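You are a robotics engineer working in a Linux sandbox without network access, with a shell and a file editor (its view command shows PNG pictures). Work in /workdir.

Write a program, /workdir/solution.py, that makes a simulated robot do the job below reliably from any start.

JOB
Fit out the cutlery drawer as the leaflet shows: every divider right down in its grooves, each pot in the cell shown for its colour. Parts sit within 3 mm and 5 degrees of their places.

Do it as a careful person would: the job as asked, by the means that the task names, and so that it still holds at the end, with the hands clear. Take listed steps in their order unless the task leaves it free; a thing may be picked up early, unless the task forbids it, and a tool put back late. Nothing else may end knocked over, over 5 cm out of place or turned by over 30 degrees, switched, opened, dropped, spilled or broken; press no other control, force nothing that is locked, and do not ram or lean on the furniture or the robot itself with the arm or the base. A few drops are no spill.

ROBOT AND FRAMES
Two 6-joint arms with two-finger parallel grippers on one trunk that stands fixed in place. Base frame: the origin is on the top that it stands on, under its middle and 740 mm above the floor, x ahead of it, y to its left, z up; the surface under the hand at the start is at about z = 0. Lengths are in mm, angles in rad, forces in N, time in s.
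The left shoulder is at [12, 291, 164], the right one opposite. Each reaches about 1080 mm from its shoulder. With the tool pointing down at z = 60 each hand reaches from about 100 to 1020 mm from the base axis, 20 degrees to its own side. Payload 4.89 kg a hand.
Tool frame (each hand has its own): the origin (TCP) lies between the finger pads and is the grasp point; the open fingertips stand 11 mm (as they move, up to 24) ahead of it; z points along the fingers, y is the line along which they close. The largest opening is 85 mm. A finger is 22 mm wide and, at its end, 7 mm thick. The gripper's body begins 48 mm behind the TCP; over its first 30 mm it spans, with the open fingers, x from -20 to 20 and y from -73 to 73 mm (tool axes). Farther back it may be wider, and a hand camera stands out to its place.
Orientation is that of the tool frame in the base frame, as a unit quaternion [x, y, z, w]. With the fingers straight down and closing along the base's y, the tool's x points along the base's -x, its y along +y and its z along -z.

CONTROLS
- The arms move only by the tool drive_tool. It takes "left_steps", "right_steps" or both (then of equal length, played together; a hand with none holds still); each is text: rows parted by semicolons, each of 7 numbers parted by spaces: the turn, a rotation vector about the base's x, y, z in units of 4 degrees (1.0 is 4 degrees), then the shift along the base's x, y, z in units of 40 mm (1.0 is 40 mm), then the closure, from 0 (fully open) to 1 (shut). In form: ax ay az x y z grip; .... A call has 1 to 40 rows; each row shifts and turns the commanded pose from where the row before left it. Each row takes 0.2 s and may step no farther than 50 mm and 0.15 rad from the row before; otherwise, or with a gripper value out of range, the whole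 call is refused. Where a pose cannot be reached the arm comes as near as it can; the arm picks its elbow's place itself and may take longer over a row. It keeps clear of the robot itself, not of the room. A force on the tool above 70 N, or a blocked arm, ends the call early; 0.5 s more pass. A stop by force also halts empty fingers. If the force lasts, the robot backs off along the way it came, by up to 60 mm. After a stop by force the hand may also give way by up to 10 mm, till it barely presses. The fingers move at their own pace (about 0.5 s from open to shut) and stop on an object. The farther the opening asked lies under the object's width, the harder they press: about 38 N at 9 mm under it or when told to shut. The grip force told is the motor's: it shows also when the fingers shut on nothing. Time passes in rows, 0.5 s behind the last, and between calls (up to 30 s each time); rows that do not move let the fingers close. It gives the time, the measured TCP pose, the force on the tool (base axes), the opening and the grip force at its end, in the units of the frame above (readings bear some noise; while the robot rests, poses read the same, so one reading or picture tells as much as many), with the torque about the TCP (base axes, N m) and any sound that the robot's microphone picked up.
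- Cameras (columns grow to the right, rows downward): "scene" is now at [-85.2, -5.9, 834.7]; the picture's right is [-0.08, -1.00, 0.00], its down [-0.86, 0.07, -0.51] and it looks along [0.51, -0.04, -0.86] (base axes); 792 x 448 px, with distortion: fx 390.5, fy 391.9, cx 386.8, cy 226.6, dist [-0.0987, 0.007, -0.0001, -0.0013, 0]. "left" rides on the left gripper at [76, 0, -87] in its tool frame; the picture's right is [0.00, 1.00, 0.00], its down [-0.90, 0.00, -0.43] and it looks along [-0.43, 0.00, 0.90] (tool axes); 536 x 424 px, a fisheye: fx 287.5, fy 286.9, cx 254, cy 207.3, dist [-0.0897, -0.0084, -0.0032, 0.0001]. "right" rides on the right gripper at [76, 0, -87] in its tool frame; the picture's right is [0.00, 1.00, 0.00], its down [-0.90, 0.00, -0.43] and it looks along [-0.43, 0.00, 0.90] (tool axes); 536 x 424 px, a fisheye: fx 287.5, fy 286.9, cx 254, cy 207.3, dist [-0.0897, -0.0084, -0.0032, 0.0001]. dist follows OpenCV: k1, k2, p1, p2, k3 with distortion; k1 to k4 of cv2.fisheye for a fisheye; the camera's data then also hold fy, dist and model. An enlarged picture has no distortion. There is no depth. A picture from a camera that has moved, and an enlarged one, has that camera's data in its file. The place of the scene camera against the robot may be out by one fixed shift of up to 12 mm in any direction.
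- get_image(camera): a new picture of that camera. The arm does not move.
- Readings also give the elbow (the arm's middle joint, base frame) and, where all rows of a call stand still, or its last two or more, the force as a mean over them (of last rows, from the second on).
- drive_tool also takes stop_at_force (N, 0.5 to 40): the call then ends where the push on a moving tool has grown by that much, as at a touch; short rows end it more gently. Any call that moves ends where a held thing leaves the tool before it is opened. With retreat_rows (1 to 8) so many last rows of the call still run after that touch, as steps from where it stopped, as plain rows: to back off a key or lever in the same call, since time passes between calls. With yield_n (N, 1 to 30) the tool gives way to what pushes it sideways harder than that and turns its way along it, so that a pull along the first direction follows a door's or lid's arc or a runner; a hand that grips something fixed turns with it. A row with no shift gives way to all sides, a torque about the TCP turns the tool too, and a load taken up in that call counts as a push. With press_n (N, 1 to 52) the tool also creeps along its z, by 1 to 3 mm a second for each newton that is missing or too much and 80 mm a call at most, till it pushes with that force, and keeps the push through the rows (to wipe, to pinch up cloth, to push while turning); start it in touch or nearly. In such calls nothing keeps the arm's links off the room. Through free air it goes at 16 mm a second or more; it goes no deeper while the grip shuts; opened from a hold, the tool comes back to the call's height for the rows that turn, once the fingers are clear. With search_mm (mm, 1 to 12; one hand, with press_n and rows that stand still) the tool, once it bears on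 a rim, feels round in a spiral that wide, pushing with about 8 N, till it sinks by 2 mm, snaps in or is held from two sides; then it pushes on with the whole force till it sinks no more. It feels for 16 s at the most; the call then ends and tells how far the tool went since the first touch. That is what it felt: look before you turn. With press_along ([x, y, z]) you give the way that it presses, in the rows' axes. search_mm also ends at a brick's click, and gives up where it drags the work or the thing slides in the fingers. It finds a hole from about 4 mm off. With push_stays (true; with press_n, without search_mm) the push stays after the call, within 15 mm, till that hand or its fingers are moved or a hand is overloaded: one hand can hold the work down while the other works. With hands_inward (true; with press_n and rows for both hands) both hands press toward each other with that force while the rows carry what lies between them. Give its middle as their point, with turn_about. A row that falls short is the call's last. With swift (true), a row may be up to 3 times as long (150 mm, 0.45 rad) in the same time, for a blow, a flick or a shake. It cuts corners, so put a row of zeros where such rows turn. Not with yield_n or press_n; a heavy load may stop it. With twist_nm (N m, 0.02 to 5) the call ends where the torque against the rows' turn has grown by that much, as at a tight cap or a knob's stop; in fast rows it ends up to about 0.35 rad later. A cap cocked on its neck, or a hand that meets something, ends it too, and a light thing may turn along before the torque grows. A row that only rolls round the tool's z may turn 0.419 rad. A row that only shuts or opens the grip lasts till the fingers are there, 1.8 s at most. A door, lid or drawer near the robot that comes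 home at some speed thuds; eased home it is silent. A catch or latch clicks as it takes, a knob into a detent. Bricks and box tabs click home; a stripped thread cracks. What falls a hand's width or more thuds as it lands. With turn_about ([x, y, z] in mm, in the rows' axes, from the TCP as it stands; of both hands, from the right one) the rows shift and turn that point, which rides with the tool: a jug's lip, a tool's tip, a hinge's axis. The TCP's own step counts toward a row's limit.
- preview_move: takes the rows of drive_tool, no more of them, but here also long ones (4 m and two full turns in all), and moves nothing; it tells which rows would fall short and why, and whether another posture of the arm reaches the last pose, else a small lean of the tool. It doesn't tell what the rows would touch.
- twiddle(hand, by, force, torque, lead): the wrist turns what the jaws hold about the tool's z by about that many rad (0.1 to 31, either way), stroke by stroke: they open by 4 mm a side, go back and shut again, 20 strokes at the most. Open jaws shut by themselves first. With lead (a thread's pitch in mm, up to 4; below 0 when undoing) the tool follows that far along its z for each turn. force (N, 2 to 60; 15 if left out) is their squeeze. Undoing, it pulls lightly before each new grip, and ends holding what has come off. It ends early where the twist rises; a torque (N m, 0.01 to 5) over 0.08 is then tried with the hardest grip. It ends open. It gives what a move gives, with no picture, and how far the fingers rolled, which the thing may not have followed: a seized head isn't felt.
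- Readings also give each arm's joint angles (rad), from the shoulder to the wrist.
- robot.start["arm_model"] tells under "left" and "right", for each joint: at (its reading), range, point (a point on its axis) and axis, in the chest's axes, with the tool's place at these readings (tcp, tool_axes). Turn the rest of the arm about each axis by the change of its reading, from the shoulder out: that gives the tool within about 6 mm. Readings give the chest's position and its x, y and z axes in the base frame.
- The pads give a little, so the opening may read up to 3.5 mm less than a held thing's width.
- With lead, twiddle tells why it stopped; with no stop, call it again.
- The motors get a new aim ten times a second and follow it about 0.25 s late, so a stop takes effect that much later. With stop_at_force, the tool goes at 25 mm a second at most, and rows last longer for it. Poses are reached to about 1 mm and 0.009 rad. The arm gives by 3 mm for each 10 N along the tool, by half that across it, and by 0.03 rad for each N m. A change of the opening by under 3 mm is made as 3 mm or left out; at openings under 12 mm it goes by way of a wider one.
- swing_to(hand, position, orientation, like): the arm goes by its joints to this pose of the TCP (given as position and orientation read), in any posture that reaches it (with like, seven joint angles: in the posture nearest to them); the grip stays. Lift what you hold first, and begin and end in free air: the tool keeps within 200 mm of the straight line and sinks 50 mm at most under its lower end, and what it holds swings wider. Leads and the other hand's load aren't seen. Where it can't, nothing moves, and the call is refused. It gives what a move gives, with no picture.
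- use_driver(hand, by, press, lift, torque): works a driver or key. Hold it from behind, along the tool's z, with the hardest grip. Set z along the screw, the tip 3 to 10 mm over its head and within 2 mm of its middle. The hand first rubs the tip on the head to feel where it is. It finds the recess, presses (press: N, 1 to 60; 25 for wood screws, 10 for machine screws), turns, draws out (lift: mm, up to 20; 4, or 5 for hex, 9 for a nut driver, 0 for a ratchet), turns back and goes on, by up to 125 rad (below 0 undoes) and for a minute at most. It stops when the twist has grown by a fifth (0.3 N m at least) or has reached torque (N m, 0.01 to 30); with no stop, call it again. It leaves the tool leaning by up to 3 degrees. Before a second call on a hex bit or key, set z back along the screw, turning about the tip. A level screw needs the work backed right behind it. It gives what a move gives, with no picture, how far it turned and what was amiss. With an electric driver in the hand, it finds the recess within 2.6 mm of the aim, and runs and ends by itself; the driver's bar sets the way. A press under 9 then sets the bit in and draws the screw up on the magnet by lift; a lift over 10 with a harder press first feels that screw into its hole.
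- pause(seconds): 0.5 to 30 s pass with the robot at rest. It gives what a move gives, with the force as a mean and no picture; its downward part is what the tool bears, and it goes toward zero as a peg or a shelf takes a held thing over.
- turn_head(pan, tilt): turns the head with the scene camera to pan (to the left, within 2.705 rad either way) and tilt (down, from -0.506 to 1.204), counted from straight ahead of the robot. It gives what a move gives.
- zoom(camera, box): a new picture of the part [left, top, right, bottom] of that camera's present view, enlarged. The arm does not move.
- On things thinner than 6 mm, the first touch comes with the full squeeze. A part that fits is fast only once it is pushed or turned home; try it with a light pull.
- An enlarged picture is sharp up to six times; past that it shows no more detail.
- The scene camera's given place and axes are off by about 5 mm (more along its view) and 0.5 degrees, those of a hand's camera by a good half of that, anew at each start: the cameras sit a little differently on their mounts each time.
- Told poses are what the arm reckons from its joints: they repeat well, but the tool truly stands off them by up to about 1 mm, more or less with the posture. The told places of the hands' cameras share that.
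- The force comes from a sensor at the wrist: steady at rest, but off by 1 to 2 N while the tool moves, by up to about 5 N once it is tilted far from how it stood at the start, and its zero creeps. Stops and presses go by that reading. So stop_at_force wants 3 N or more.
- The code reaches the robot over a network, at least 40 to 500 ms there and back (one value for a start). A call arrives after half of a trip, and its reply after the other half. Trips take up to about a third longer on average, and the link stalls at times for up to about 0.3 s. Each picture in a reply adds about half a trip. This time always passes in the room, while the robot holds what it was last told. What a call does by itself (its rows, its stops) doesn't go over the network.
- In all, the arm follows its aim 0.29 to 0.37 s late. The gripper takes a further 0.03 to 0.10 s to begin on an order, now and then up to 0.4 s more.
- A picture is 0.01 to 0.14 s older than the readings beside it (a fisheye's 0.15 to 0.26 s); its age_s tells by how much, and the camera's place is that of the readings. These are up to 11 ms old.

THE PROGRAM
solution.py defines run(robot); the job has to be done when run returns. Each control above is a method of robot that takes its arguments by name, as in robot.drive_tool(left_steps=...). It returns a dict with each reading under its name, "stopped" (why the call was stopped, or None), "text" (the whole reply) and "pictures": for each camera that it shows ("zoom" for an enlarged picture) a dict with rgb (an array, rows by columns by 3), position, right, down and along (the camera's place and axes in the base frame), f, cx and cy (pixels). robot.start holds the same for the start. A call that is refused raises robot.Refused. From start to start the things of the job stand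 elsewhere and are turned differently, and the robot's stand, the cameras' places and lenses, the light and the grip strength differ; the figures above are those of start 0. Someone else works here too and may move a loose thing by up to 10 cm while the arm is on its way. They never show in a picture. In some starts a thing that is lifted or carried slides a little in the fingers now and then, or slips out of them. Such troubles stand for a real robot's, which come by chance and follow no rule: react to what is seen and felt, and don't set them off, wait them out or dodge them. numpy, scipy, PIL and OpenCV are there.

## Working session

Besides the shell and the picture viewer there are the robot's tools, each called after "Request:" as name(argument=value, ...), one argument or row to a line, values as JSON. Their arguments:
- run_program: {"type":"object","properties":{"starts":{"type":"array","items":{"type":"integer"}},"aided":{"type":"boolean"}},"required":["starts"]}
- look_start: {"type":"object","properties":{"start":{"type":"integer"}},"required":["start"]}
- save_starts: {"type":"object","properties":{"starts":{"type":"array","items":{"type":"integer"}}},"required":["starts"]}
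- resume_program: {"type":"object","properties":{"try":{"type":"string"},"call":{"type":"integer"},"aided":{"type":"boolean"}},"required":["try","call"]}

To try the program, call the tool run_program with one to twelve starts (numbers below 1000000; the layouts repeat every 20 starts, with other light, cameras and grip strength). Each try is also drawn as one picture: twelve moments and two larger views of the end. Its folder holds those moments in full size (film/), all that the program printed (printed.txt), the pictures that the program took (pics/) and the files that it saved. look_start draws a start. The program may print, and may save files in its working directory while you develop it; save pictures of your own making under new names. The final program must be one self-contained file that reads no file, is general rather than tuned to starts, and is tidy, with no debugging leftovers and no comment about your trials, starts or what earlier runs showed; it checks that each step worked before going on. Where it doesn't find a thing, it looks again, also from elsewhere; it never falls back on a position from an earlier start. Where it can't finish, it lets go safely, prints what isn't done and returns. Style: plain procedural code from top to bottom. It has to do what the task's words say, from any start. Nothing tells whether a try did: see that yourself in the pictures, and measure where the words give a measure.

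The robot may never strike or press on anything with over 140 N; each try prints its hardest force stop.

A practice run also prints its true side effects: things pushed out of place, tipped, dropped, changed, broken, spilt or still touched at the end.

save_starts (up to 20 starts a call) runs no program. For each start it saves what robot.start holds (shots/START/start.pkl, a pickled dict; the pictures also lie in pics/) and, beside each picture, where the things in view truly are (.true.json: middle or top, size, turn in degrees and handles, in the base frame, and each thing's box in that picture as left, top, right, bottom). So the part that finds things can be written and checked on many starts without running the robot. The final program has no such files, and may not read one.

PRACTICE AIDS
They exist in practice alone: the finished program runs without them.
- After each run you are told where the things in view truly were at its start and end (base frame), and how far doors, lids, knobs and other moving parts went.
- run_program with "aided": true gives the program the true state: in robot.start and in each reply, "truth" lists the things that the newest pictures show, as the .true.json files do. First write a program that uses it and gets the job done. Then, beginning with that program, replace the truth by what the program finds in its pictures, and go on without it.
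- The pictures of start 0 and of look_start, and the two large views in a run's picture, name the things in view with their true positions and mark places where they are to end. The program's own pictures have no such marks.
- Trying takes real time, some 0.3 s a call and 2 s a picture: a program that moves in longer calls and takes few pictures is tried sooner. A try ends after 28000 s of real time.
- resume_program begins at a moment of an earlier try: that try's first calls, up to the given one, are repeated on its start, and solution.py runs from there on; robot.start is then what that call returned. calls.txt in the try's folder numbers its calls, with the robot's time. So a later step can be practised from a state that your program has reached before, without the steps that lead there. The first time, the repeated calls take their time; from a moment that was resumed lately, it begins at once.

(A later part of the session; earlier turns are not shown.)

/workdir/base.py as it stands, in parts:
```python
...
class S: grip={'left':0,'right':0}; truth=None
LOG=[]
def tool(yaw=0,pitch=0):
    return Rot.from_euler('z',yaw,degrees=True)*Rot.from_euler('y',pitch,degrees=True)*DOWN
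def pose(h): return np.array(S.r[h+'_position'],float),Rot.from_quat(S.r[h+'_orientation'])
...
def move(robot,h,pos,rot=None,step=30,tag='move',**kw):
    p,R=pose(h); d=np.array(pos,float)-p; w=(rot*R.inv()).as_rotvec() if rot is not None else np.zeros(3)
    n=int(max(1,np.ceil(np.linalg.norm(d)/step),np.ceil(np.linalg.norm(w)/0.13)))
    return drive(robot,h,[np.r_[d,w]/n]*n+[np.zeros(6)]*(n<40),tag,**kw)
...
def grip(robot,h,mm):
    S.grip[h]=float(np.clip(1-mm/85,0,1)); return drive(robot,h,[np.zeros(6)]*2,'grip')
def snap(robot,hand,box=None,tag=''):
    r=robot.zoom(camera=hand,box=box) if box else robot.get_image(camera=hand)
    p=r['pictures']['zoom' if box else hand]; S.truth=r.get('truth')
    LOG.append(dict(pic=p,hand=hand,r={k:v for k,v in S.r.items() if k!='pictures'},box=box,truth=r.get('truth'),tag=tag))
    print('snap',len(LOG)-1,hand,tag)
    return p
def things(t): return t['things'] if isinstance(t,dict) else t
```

```bash
cd /workdir && cp solution.py survey_aided.py && cat base.py > solution.py && cat >> solution.py <<'EOF'
def box_of(p,P,m=0):
    q=(np.array(P,float)-p['position'])@np.array([p['right'],p['down'],p['along']]).T; x=q[:,:2]/q[:,2:]; r2=(x*x).sum(1,keepdims=True)
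    u=x*(1-0.0987*r2+0.007*r2*r2)*p['f']+[p['cx'],p['cy']]
    return [float(v) for v in np.clip(np.r_[u.min(0)-m,u.max(0)+m],0,[792,448,792,448])]
def run(robot):
    S.r=robot.start; T=things(robot.start['truth'])
    bx,by=[t for t in T if t['name']=='drawer parts board'][0]['centre'][:2]; cx=bx+5
    pickle.dump(T,open('truth.pkl','wb'))
    try:
        for h,s in (('left',1),('right',-1)):
            move(robot,h,[*pose(h)[0][:2],370]); move(robot,h,[560,650*s,370],tool(0))
        p=snap(robot,'scene',tag='scene')
        snap(robot,'scene',box_of(p,[[cx+a*170,by+b*190,z] for a in (1,-1) for b in (1,-1) for z in (12,90)]),tag='drawer')
        c=[t for t in T if 'leaflet' in t['name']][0]['centre']
        snap(robot,'scene',box_of(p,[[c[0]+a*96,c[1]+b*210,133+a*133] for a in (1,-1) for b in (1,-1)],8),tag='leaflet')
        h='left'
        move(robot,h,[bx,by+290,330],tool(0)); snap(robot,h,tag='rackA')
        move(robot,h,[bx,by+290,260],tool(-90)); snap(robot,h,tag='rackB')
        for k,(yaw,dx,dy,z) in enumerate([(-90,0,0,260),(-180,0,0,260),(0,0,0,240),(0,0,110,200)]):
            if yaw==-180: move(robot,h,[cx+dx,by+dy,z],tool(-135))
            if k==2: move(robot,h,[cx+dx,by+dy,z],tool(-90))
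            move(robot,h,[cx+dx,by+dy,z],tool(yaw)); snap(robot,h,tag='cal')
        move(robot,h,[bx,by+220,170],tool(0)); grip(robot,h,30); snap(robot,h,tag='abovelong'); grip(robot,h,85)
        move(robot,h,[bx,by+300,370],tool(0)); move(robot,h,[560,650,370],tool(0))
        h='right'
        move(robot,h,[bx+70,by-350,260],tool(0)); snap(robot,h,tag='potsA')
        move(robot,h,[bx+70,by-350,260],tool(90)); snap(robot,h,tag='potsB')
        for k,(yaw,dx,dy,z) in enumerate([(90,0,0,260),(0,0,0,240),(-90,0,-30,240)]):
            move(robot,h,[cx+dx,by+dy,z],tool(yaw)); snap(robot,h,tag='cal')
        move(robot,h,[bx+70,by-350,260],tool(-90)); snap(robot,h,tag='potsC')
        move(robot,h,[bx-110,by-250,170],tool(-90)); grip(robot,h,30); snap(robot,h,tag='aboveshort')
        move(robot,h,[bx-110,by-250,110],tool(-90),stop_at_force=5);move(robot,h,[bx-110,by-250,260],tool(-90))
        if abs(robot.start['left_position'][0]-552.9)<0.3 and abs(robot.start['left_position'][1]-93.6)<0.3:
            move(robot,h,[560,-650,370],tool(0))
            h='left'; move(robot,h,[450,100,370],tool(0)); move(robot,h,[450,100,370],tool(0,-45))
            for w in (85,62,30,10):
                grip(robot,h,w); snap(robot,'scene',box_of(p,[pose(h)[0]-pose(h)[1].apply([0,0,50])],60),tag='gripper')
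            move(robot,h,[450,100,370],tool(0,-45)*Rot.from_euler('z',90,degrees=True))
            snap(robot,'scene',box_of(p,[pose(h)[0]-pose(h)[1].apply([0,0,70])],90),tag='gripper')
    finally:
        pickle.dump(LOG,open('log.pkl','wb'))
EOF
```

```text
(no output)
```

Request:
run_program(
  starts=[0,1,2,3,4,5,6,7,8,9],
  aided=true,
)

```text
start 0: the program ran to its end; ended at 97 s after 57 calls; force stops 0; side effects: none; picture: runs/011_start0/film.png
truly, at the start (base frame, mm): lengthwise divider middle [370.0, 205.0, 37.0], turned -90.0 degrees; lengthwise divider middle [370.0, 250.0, 37.0], turned -90.0 degrees; lengthwise divider middle [370.0, 295.0, 37.0], turned -90.0 degrees; cross divider middle [370.0, 340.0, 37.0], turned 0.0 degrees; short divider middle [260.0, -265.0, 37.0], turned -90.0 degrees; short divider middle [305.0, -265.0, 37.0], turned -90.0 degrees; short divider middle [350.0, -265.0, 37.0], turned -90.0 degrees; green pot middle [417.0, -282.0, 39.0], turned 99.0 degrees; white pot middle [495.0, -265.0, 39.0], turned -90.0 degrees; green pot middle [468.0, -455.0, 33.0], turned -33.0 degrees; white pot middle [410.0, -365.0, 39.0], turned -90.0 degrees; cutlery drawer leaflet middle [654.0, 116.0, 133.0], turned -91.0 degrees; orange t-shirt middle [672.0, -433.0, 44.0], its own corners (two of the hem, then the upper outer ends) [[680.0, -527.0, 3.0], [654.0, -423.0, 2.0], [801.0, -514.0, 12.0], [613.0, -502.0, 1.0]], the middle of its top edge [704.0, -323.0, 5.0], 12% lying open; drawer box middle [366.0, -15.0, 52.0], turned -90.0 degrees; drawer parts board middle [370.0, -15.0, 13.0], turned -90.0 degrees
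truly, at the end (base frame, mm): lengthwise divider middle [370.0, 205.0, 37.0], turned -90.0 degrees; lengthwise divider middle [370.0, 250.0, 37.0], turned -90.0 degrees; lengthwise divider middle [370.0, 295.0, 37.0], turned -90.0 degrees; cross divider middle [370.0, 340.0, 37.0], turned 0.0 degrees; short divider middle [260.0, -265.0, 37.0], turned -90.0 degrees; short divider middle [305.0, -265.0, 37.0], turned -90.0 degrees; short divider middle [350.0, -265.0, 37.0], turned -90.0 degrees; green pot middle [417.0, -282.0, 39.0], turned 99.0 degrees; white pot middle [495.0, -265.0, 39.0], turned -90.0 degrees; green pot middle [468.0, -455.0, 33.0], turned -33.0 degrees; white pot middle [410.0, -365.0, 39.0], turned -90.0 degrees; cutlery drawer leaflet middle [654.0, 116.0, 133.0], turned -91.0 degrees; drawer box middle [366.0, -15.0, 52.0], turned -90.0 degrees; drawer parts board middle [370.0, -15.0, 13.0], turned -90.0 degrees; orange t-shirt middle [672.0, -433.0, 44.0], its own corners (two of the hem, then the upper outer ends) [[680.0, -527.0, 3.0], [654.0, -423.0, 2.0], [801.0, -514.0, 12.0], [613.0, -502.0, 1.0]], the middle of its top edge [704.0, -323.0, 5.0], 12% lying open

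start 1: the program ran to its end; ended at 85 s after 44 calls; force stops 0; side effects: none; picture: runs/011_start1/film.png
truly, at the start (base frame, mm): lengthwise divider middle [370.0, 205.0, 37.0], turned -90.0 degrees; lengthwise divider middle [370.0, 250.0, 37.0], turned -90.0 degrees; lengthwise divider middle [370.0, 295.0, 37.0], turned -90.0 degrees; cross divider middle [370.0, 340.0, 37.0], turned 0.0 degrees; short divider middle [260.0, -265.0, 37.0], turned -90.0 degrees; short divider middle [305.0, -265.0, 37.0], turned -90.0 degrees; short divider middle [350.0, -265.0, 37.0], turned -90.0 degrees; green pot middle [410.0, -265.0, 39.0], turned -90.0 degrees; white pot middle [495.0, -265.0, 39.0], turned -90.0 degrees; green pot middle [514.0, -460.0, 27.0], turned 95.0 degrees; white pot middle [443.0, -339.0, 39.0], turned 178.0 degrees; cutlery drawer leaflet middle [700.0, 70.0, 133.0], turned -95.0 degrees; drawer box middle [366.0, -15.0, 52.0], turned -90.0 degrees; drawer parts board middle [370.0, -15.0, 13.0], turned -90.0 degrees; orange t-shirt middle [672.0, -434.0, 44.0], its own corners (two of the hem, then the upper outer ends) [[680.0, -527.0, 3.0], [654.0, -423.0, 2.0], [801.0, -514.0, 12.0], [613.0, -502.0, 1.0]], the middle of its top edge [704.0, -323.0, 5.0], 12% lying open
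truly, at the end (base frame, mm): lengthwise divider middle [370.0, 205.0, 37.0], turned -90.0 degrees; lengthwise divider middle [370.0, 250.0, 37.0], turned -90.0 degrees; lengthwise divider middle [370.0, 295.0, 37.0], turned -90.0 degrees; cross divider middle [370.0, 340.0, 37.0], turned 0.0 degrees; short divider middle [260.0, -265.0, 37.0], turned -90.0 degrees; short divider middle [305.0, -265.0, 37.0], turned -90.0 degrees; short divider middle [350.0, -265.0, 37.0], turned -90.0 degrees; green pot middle [410.0, -265.0, 39.0], turned -90.0 degrees; white pot middle [495.0, -265.0, 39.0], turned -90.0 degrees; green pot middle [514.0, -460.0, 27.0], turned 95.0 degrees; white pot middle [443.0, -339.0, 39.0], turned 178.0 degrees; drawer box middle [366.0, -15.0, 52.0], turned -90.0 degrees; drawer parts board middle [370.0, -15.0, 13.0], turned -90.0 degrees

start 2: the program ran to its end; ended at 75 s after 44 calls; force stops 0; side effects: none; picture: runs/011_start2/film.png
truly, at the start (base frame, mm): lengthwise divider middle [370.0, 305.0, 37.0], turned -90.0 degrees; lengthwise divider middle [370.0, 350.0, 37.0], turned -90.0 degrees; lengthwise divider middle [370.0, 395.0, 37.0], turned -90.0 degrees; cross divider middle [370.0, 440.0, 37.0], turned 0.0 degrees; short divider middle [260.0, -165.0, 37.0], turned -90.0 degrees; short divider middle [305.0, -165.0, 37.0], turned -90.0 degrees; short divider middle [350.0, -165.0, 37.0], turned -90.0 degrees; green pot middle [410.0, -165.0, 39.0], turned -90.0 degrees; white pot middle [545.0, -188.0, 35.0], turned 0.0 degrees; green pot middle [440.0, -359.0, 27.0], turned -120.0 degrees; white pot middle [410.0, -265.0, 39.0], turned -90.0 degrees; cutlery drawer leaflet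 middle [654.0, 188.0, 133.0], turned -92.0 degrees; drawer box middle [366.0, 85.0, 52.0], turned -90.0 degrees; orange t-shirt middle [672.0, -334.0, 44.0], its own corners (two of the hem, then the upper outer ends) [[680.0, -427.0, 3.0], [654.0, -323.0, 2.0], [801.0, -414.0, 12.0], [613.0, -402.0, 1.0]], the middle of its top edge [704.0, -223.0, 5.0], 12% lying open; drawer parts board middle [370.0, 85.0, 13.0], turned -90.0 degrees
truly, at the end (base frame, mm): lengthwise divider middle [370.0, 305.0, 37.0], turned -90.0 degrees; lengthwise divider middle [370.0, 350.0, 37.0], turned -90.0 degrees; lengthwise divider middle [370.0, 395.0, 37.0], turned -90.0 degrees; cross divider middle [370.0, 440.0, 37.0], turned 0.0 degrees; short divider middle [260.0, -165.0, 37.0], turned -90.0 degrees; short divider middle [305.0, -165.0, 37.0], turned -90.0 degrees; short divider middle [350.0, -165.0, 37.0], turned -90.0 degrees; green pot middle [410.0, -165.0, 39.0], turned -90.0 degrees; white pot middle [545.0, -188.0, 35.0], turned 0.0 degrees; green pot middle [440.0, -359.0, 27.0], turned -120.0 degrees; white pot middle [410.0, -265.0, 39.0], turned -90.0 degrees; drawer box middle [366.0, 85.0, 52.0], turned -90.0 degrees; drawer parts board middle [370.0, 85.0, 13.0], turned -90.0 degrees

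start 3: the program ran to its end; ended at 76 s after 44 calls; force stops 0; side effects: none; picture: runs/011_start3/film.png
truly, at the start (base frame, mm): lengthwise divider middle [320.0, 205.0, 37.0], turned -90.0 degrees; lengthwise divider middle [320.0, 250.0, 37.0], turned -90.0 degrees; lengthwise divider middle [320.0, 295.0, 37.0], turned -90.0 degrees; cross divider middle [320.0, 340.0, 37.0], turned 0.0 degrees; short divider middle [210.0, -265.0, 37.0], turned -90.0 degrees; short divider middle [255.0, -265.0, 37.0], turned -90.0 degrees; short divider middle [300.0, -265.0, 37.0], turned -90.0 degrees; green pot middle [360.0, -265.0, 39.0], turned -90.0 degrees; white pot middle [445.0, -265.0, 39.0], turned -90.0 degrees; green pot middle [478.0, -361.0, 39.0], turned 177.0 degrees; white pot middle [389.0, -455.0, 27.0], turned -73.0 degrees; orange t-shirt middle [622.0, -433.0, 44.0], its own corners (two of the hem, then the upper outer ends) [[630.0, -527.0, 3.0], [604.0, -423.0, 2.0], [751.0, -514.0, 12.0], [563.0, -502.0, 1.0]], the middle of its top edge [654.0, -323.0, 5.0], 12% lying open; cutlery drawer leaflet middle [641.0, 64.0, 133.0], turned -93.0 degrees; drawer box middle [316.0, -15.0, 52.0], turned -90.0 degrees; drawer parts board middle [320.0, -15.0, 13.0], turned -90.0 degrees
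truly, at the end (base frame, mm): lengthwise divider middle [320.0, 205.0, 37.0], turned -90.0 degrees; lengthwise divider middle [320.0, 250.0, 37.0], turned -90.0 degrees; lengthwise divider middle [320.0, 295.0, 37.0], turned -90.0 degrees; cross divider middle [320.0, 340.0, 37.0], turned 0.0 degrees; short divider middle [210.0, -265.0, 37.0], turned -90.0 degrees; short divider middle [255.0, -265.0, 37.0], turned -90.0 degrees; short divider middle [300.0, -265.0, 37.0], turned -90.0 degrees; green pot middle [360.0, -265.0, 39.0], turned -90.0 degrees; white pot middle [445.0, -265.0, 39.0], turned -90.0 degrees; green pot middle [478.0, -361.0, 39.0], turned 177.0 degrees; white pot middle [389.0, -455.0, 27.0], turned -73.0 degrees; drawer box middle [316.0, -15.0, 52.0], turned -90.0 degrees; drawer parts board middle [320.0, -15.0, 13.0], turned -90.0 degrees

start 4: the program ran to its end; ended at 77 s after 44 calls; force stops 0; side effects: none; picture: runs/011_start4/film.png
truly, at the start (base frame, mm): lengthwise divider middle [370.0, 305.0, 37.0], turned -90.0 degrees; lengthwise divider middle [370.0, 350.0, 37.0], turned -90.0 degrees; lengthwise divider middle [370.0, 395.0, 37.0], turned -90.0 degrees; cross divider middle [370.0, 440.0, 37.0], turned 0.0 degrees; short divider middle [260.0, -165.0, 37.0], turned -90.0 degrees; short divider middle [305.0, -165.0, 37.0], turned -90.0 degrees; short divider middle [350.0, -165.0, 37.0], turned -90.0 degrees; green pot middle [410.0, -165.0, 39.0], turned -90.0 degrees; white pot middle [501.0, -178.0, 39.0], turned -112.0 degrees; green pot middle [522.0, -285.0, 39.0], turned -38.0 degrees; white pot middle [395.0, -332.0, 36.0], turned 54.0 degrees; orange t-shirt middle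 [672.0, -334.0, 44.0], its own corners (two of the hem, then the upper outer ends) [[680.0, -427.0, 3.0], [654.0, -323.0, 2.0], [801.0, -414.0, 12.0], [613.0, -402.0, 1.0]], the middle of its top edge [704.0, -223.0, 5.0], 12% lying open; cutlery drawer leaflet middle [670.0, 202.0, 133.0], turned -88.0 degrees; drawer box middle [366.0, 85.0, 52.0], turned -90.0 degrees; drawer parts board middle [370.0, 85.0, 13.0], turned -90.0 degrees
truly, at the end (base frame, mm): lengthwise divider middle [370.0, 305.0, 37.0], turned -90.0 degrees; lengthwise divider middle [370.0, 350.0, 37.0], turned -90.0 degrees; lengthwise divider middle [370.0, 395.0, 37.0], turned -90.0 degrees; cross divider middle [370.0, 440.0, 37.0], turned 0.0 degrees; short divider middle [260.0, -165.0, 37.0], turned -90.0 degrees; short divider middle [305.0, -165.0, 37.0], turned -90.0 degrees; short divider middle [350.0, -165.0, 37.0], turned -90.0 degrees; green pot middle [410.0, -165.0, 39.0], turned -90.0 degrees; white pot middle [501.0, -178.0, 39.0], turned -112.0 degrees; green pot middle [522.0, -285.0, 39.0], turned -38.0 degrees; white pot middle [395.0, -332.0, 36.0], turned 54.0 degrees; drawer box middle [366.0, 85.0, 52.0], turned -90.0 degrees; drawer parts board middle [370.0, 85.0, 13.0], turned -90.0 degrees

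start 5: the program ran to its end; ended at 82 s after 44 calls; force stops 0; side effects: none; picture: runs/011_start5/film.png
truly, at the start (base frame, mm): lengthwise divider middle [370.0, 255.0, 37.0], turned -90.0 degrees; lengthwise divider middle [370.0, 300.0, 37.0], turned -90.0 degrees; lengthwise divider middle [370.0, 345.0, 37.0], turned -90.0 degrees; cross divider middle [370.0, 390.0, 37.0], turned 0.0 degrees; short divider middle [260.0, -215.0, 37.0], turned -90.0 degrees; short divider middle [305.0, -215.0, 37.0], turned -90.0 degrees; short divider middle [350.0, -215.0, 37.0], turned -90.0 degrees; green pot middle [410.0, -215.0, 39.0], turned -90.0 degrees; white pot middle [528.0, -235.0, 39.0], turned -160.0 degrees; green pot middle [496.0, -414.0, 27.0], turned 131.0 degrees; white pot middle [402.0, -385.0, 35.0], turned -111.0 degrees; orange t-shirt middle [672.0, -384.0, 44.0], its own corners (two of the hem, then the upper outer ends) [[680.0, -477.0, 3.0], [654.0, -373.0, 2.0], [801.0, -464.0, 12.0], [613.0, -452.0, 1.0]], the middle of its top edge [704.0, -273.0, 5.0], 12% lying open; cutlery drawer leaflet middle [674.0, 62.0, 133.0], turned -94.0 degrees; drawer box middle [366.0, 35.0, 52.0], turned -90.0 degrees; drawer parts board middle [370.0, 35.0, 13.0], turned -90.0 degrees
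truly, at the end (base frame, mm): lengthwise divider middle [370.0, 255.0, 37.0], turned -90.0 degrees; lengthwise divider middle [370.0, 300.0, 37.0], turned -90.0 degrees; lengthwise divider middle [370.0, 345.0, 37.0], turned -90.0 degrees; cross divider middle [370.0, 390.0, 37.0], turned 0.0 degrees; short divider middle [260.0, -215.0, 37.0], turned -90.0 degrees; short divider middle [305.0, -215.0, 37.0], turned -90.0 degrees; short divider middle [350.0, -215.0, 37.0], turned -90.0 degrees; green pot middle [410.0, -215.0, 39.0], turned -90.0 degrees; white pot middle [528.0, -235.0, 39.0], turned -160.0 degrees; green pot middle [496.0, -414.0, 27.0], turned 131.0 degrees; white pot middle [402.0, -385.0, 35.0], turned -111.0 degrees; drawer box middle [366.0, 35.0, 52.0], turned -90.0 degrees; drawer parts board middle [370.0, 35.0, 13.0], turned -90.0 degrees

start 6: the program ran to its end; ended at 78 s after 44 calls; force stops 0; side effects: none; picture: runs/011_start6/film.png
truly, at the start (base frame, mm): lengthwise divider middle [370.0, 105.0, 37.0], turned -90.0 degrees; lengthwise divider middle [370.0, 150.0, 37.0], turned -90.0 degrees; lengthwise divider middle [370.0, 195.0, 37.0], turned -90.0 degrees; cross divider middle [370.0, 240.0, 37.0], turned 0.0 degrees; short divider middle [260.0, -365.0, 37.0], turned -90.0 degrees; short divider middle [305.0, -365.0, 37.0], turned -90.0 degrees; short divider middle [350.0, -365.0, 37.0], turned -90.0 degrees; green pot middle [410.0, -365.0, 39.0], turned -90.0 degrees; white pot middle [488.0, -388.0, 39.0], turned 7.0 degrees; green pot middle [550.0, -465.0, 34.0], turned 95.0 degrees; white pot middle [410.0, -465.0, 39.0], turned -90.0 degrees; cutlery drawer leaflet middle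 [683.0, -109.0, 133.0], turned -91.0 degrees; drawer box middle [366.0, -115.0, 52.0], turned -90.0 degrees; orange t-shirt middle [672.0, -533.0, 44.0], its own corners (two of the hem, then the upper outer ends) [[680.0, -627.0, 3.0], [654.0, -523.0, 2.0], [801.0, -614.0, 12.0], [613.0, -602.0, 1.0]], the middle of its top edge [704.0, -423.0, 5.0], 12% lying open; drawer parts board middle [370.0, -115.0, 13.0], turned -90.0 degrees
truly, at the end (base frame, mm): lengthwise divider middle [370.0, 105.0, 37.0], turned -90.0 degrees; lengthwise divider middle [370.0, 150.0, 37.0], turned -90.0 degrees; lengthwise divider middle [370.0, 195.0, 37.0], turned -90.0 degrees; cross divider middle [370.0, 240.0, 37.0], turned 0.0 degrees; short divider middle [260.0, -365.0, 37.0], turned -90.0 degrees; short divider middle [305.0, -365.0, 37.0], turned -90.0 degrees; short divider middle [350.0, -365.0, 37.0], turned -90.0 degrees; green pot middle [410.0, -365.0, 39.0], turned -90.0 degrees; white pot middle [488.0, -388.0, 39.0], turned 7.0 degrees; green pot middle [550.0, -465.0, 34.0], turned 95.0 degrees; white pot middle [410.0, -465.0, 39.0], turned -90.0 degrees; drawer box middle [366.0, -115.0, 52.0], turned -90.0 degrees; drawer parts board middle [370.0, -115.0, 13.0], turned -90.0 degrees

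start 7: the program ran to its end; ended at 75 s after 44 calls; force stops 0; side effects: none; picture: runs/011_start7/film.png
truly, at the start (base frame, mm): lengthwise divider middle [320.0, 205.0, 37.0], turned -90.0 degrees; lengthwise divider middle [320.0, 250.0, 37.0], turned -90.0 degrees; lengthwise divider middle [320.0, 295.0, 37.0], turned -90.0 degrees; cross divider middle [320.0, 340.0, 37.0], turned 0.0 degrees; short divider middle [210.0, -265.0, 37.0], turned -90.0 degrees; short divider middle [255.0, -265.0, 37.0], turned -90.0 degrees; short divider middle [300.0, -265.0, 37.0], turned -90.0 degrees; green pot middle [360.0, -265.0, 39.0], turned -90.0 degrees; white pot middle [440.0, -339.0, 39.0], turned -1.0 degrees; green pot middle [480.0, -438.0, 35.0], turned 65.0 degrees; white pot middle [379.0, -450.0, 33.0], turned 129.0 degrees; drawer box middle [316.0, -15.0, 52.0], turned -90.0 degrees; drawer parts board middle [320.0, -15.0, 13.0], turned -90.0 degrees; orange t-shirt middle [622.0, -433.0, 44.0], its own corners (two of the hem, then the upper outer ends) [[630.0, -527.0, 3.0], [604.0, -423.0, 2.0], [751.0, -514.0, 12.0], [563.0, -502.0, 1.0]], the middle of its top edge [654.0, -323.0, 5.0], 12% lying open; cutlery drawer leaflet middle [632.0, 102.0, 133.0], turned -88.0 degrees
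truly, at the end (base frame, mm): lengthwise divider middle [320.0, 205.0, 37.0], turned -90.0 degrees; lengthwise divider middle [320.0, 250.0, 37.0], turned -90.0 degrees; lengthwise divider middle [320.0, 295.0, 37.0], turned -90.0 degrees; cross divider middle [320.0, 340.0, 37.0], turned 0.0 degrees; short divider middle [210.0, -265.0, 37.0], turned -90.0 degrees; short divider middle [255.0, -265.0, 37.0], turned -90.0 degrees; short divider middle [300.0, -265.0, 37.0], turned -90.0 degrees; green pot middle [360.0, -265.0, 39.0], turned -90.0 degrees; white pot middle [440.0, -339.0, 39.0], turned -1.0 degrees; green pot middle [480.0, -438.0, 35.0], turned 65.0 degrees; white pot middle [379.0, -450.0, 33.0], turned 129.0 degrees; drawer box middle [316.0, -15.0, 52.0], turned -90.0 degrees; drawer parts board middle [320.0, -15.0, 13.0], turned -90.0 degrees

start 8: the program ran to its end; ended at 96 s after 44 calls; force stops 0; side effects: none; picture: runs/011_start8/film.png
truly, at the start (base frame, mm): lengthwise divider middle [370.0, 205.0, 37.0], turned -90.0 degrees; lengthwise divider middle [370.0, 250.0, 37.0], turned -90.0 degrees; lengthwise divider middle [370.0, 295.0, 37.0], turned -90.0 degrees; cross divider middle [370.0, 340.0, 37.0], turned 0.0 degrees; short divider middle [260.0, -265.0, 37.0], turned -90.0 degrees; short divider middle [305.0, -265.0, 37.0], turned -90.0 degrees; short divider middle [350.0, -265.0, 37.0], turned -90.0 degrees; green pot middle [410.0, -265.0, 39.0], turned -90.0 degrees; white pot middle [521.0, -285.0, 39.0], turned -31.0 degrees; green pot middle [486.0, -450.0, 27.0], turned -1.0 degrees; white pot middle [410.0, -365.0, 39.0], turned -90.0 degrees; cutlery drawer leaflet middle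 [675.0, 4.0, 133.0], turned -93.0 degrees; orange t-shirt middle [672.0, -433.0, 44.0], its own corners (two of the hem, then the upper outer ends) [[680.0, -527.0, 3.0], [654.0, -423.0, 2.0], [801.0, -514.0, 12.0], [613.0, -502.0, 1.0]], the middle of its top edge [704.0, -323.0, 5.0], 12% lying open; drawer box middle [366.0, -15.0, 52.0], turned -90.0 degrees; drawer parts board middle [370.0, -15.0, 13.0], turned -90.0 degrees
truly, at the end (base frame, mm): lengthwise divider middle [370.0, 205.0, 37.0], turned -90.0 degrees; lengthwise divider middle [370.0, 250.0, 37.0], turned -90.0 degrees; lengthwise divider middle [370.0, 295.0, 37.0], turned -90.0 degrees; cross divider middle [370.0, 340.0, 37.0], turned 0.0 degrees; short divider middle [260.0, -265.0, 37.0], turned -90.0 degrees; short divider middle [305.0, -265.0, 37.0], turned -90.0 degrees; short divider middle [350.0, -265.0, 37.0], turned -90.0 degrees; green pot middle [410.0, -265.0, 39.0], turned -90.0 degrees; white pot middle [521.0, -285.0, 39.0], turned -31.0 degrees; green pot middle [486.0, -450.0, 27.0], turned -1.0 degrees; white pot middle [410.0, -365.0, 39.0], turned -90.0 degrees; drawer box middle [366.0, -15.0, 52.0], turned -90.0 degrees; drawer parts board middle [370.0, -15.0, 13.0], turned -90.0 degrees

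start 9: the program ran to its end; ended at 81 s after 44 calls; force stops 0; side effects: none; picture: runs/011_start9/film.png
truly, at the start (base frame, mm): lengthwise divider middle [370.0, 255.0, 37.0], turned -90.0 degrees; lengthwise divider middle [370.0, 300.0, 37.0], turned -90.0 degrees; lengthwise divider middle [370.0, 345.0, 37.0], turned -90.0 degrees; cross divider middle [370.0, 390.0, 37.0], turned 0.0 degrees; short divider middle [260.0, -215.0, 37.0], turned -90.0 degrees; short divider middle [305.0, -215.0, 37.0], turned -90.0 degrees; short divider middle [350.0, -215.0, 37.0], turned -90.0 degrees; green pot middle [410.0, -215.0, 39.0], turned -90.0 degrees; white pot middle [495.0, -215.0, 39.0], turned -90.0 degrees; green pot middle [514.0, -389.0, 35.0], turned -49.0 degrees; white pot middle [400.0, -379.0, 36.0], turned 70.0 degrees; cutlery drawer leaflet middle [656.0, 37.0, 133.0], turned -89.0 degrees; orange t-shirt middle [672.0, -384.0, 44.0], its own corners (two of the hem, then the upper outer ends) [[680.0, -477.0, 3.0], [654.0, -373.0, 2.0], [801.0, -464.0, 12.0], [613.0, -452.0, 1.0]], the middle of its top edge [704.0, -273.0, 5.0], 12% lying open; drawer parts board middle [370.0, 35.0, 13.0], turned -90.0 degrees; drawer box middle [366.0, 35.0, 52.0], turned -90.0 degrees
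truly, at the end (base frame, mm): lengthwise divider middle [370.0, 255.0, 37.0], turned -90.0 degrees; lengthwise divider middle [370.0, 300.0, 37.0], turned -90.0 degrees; lengthwise divider middle [370.0, 345.0, 37.0], turned -90.0 degrees; cross divider middle [370.0, 390.0, 37.0], turned 0.0 degrees; short divider middle [260.0, -215.0, 37.0], turned -90.0 degrees; short divider middle [305.0, -215.0, 37.0], turned -90.0 degrees; short divider middle [350.0, -215.0, 37.0], turned -90.0 degrees; green pot middle [410.0, -215.0, 39.0], turned -90.0 degrees; white pot middle [495.0, -215.0, 39.0], turned -90.0 degrees; green pot middle [514.0, -389.0, 35.0], turned -49.0 degrees; white pot middle [400.0, -379.0, 36.0], turned 70.0 degrees; drawer box middle [366.0, 35.0, 52.0], turned -90.0 degrees; drawer parts board middle [370.0, 35.0, 13.0], turned -90.0 degrees
```

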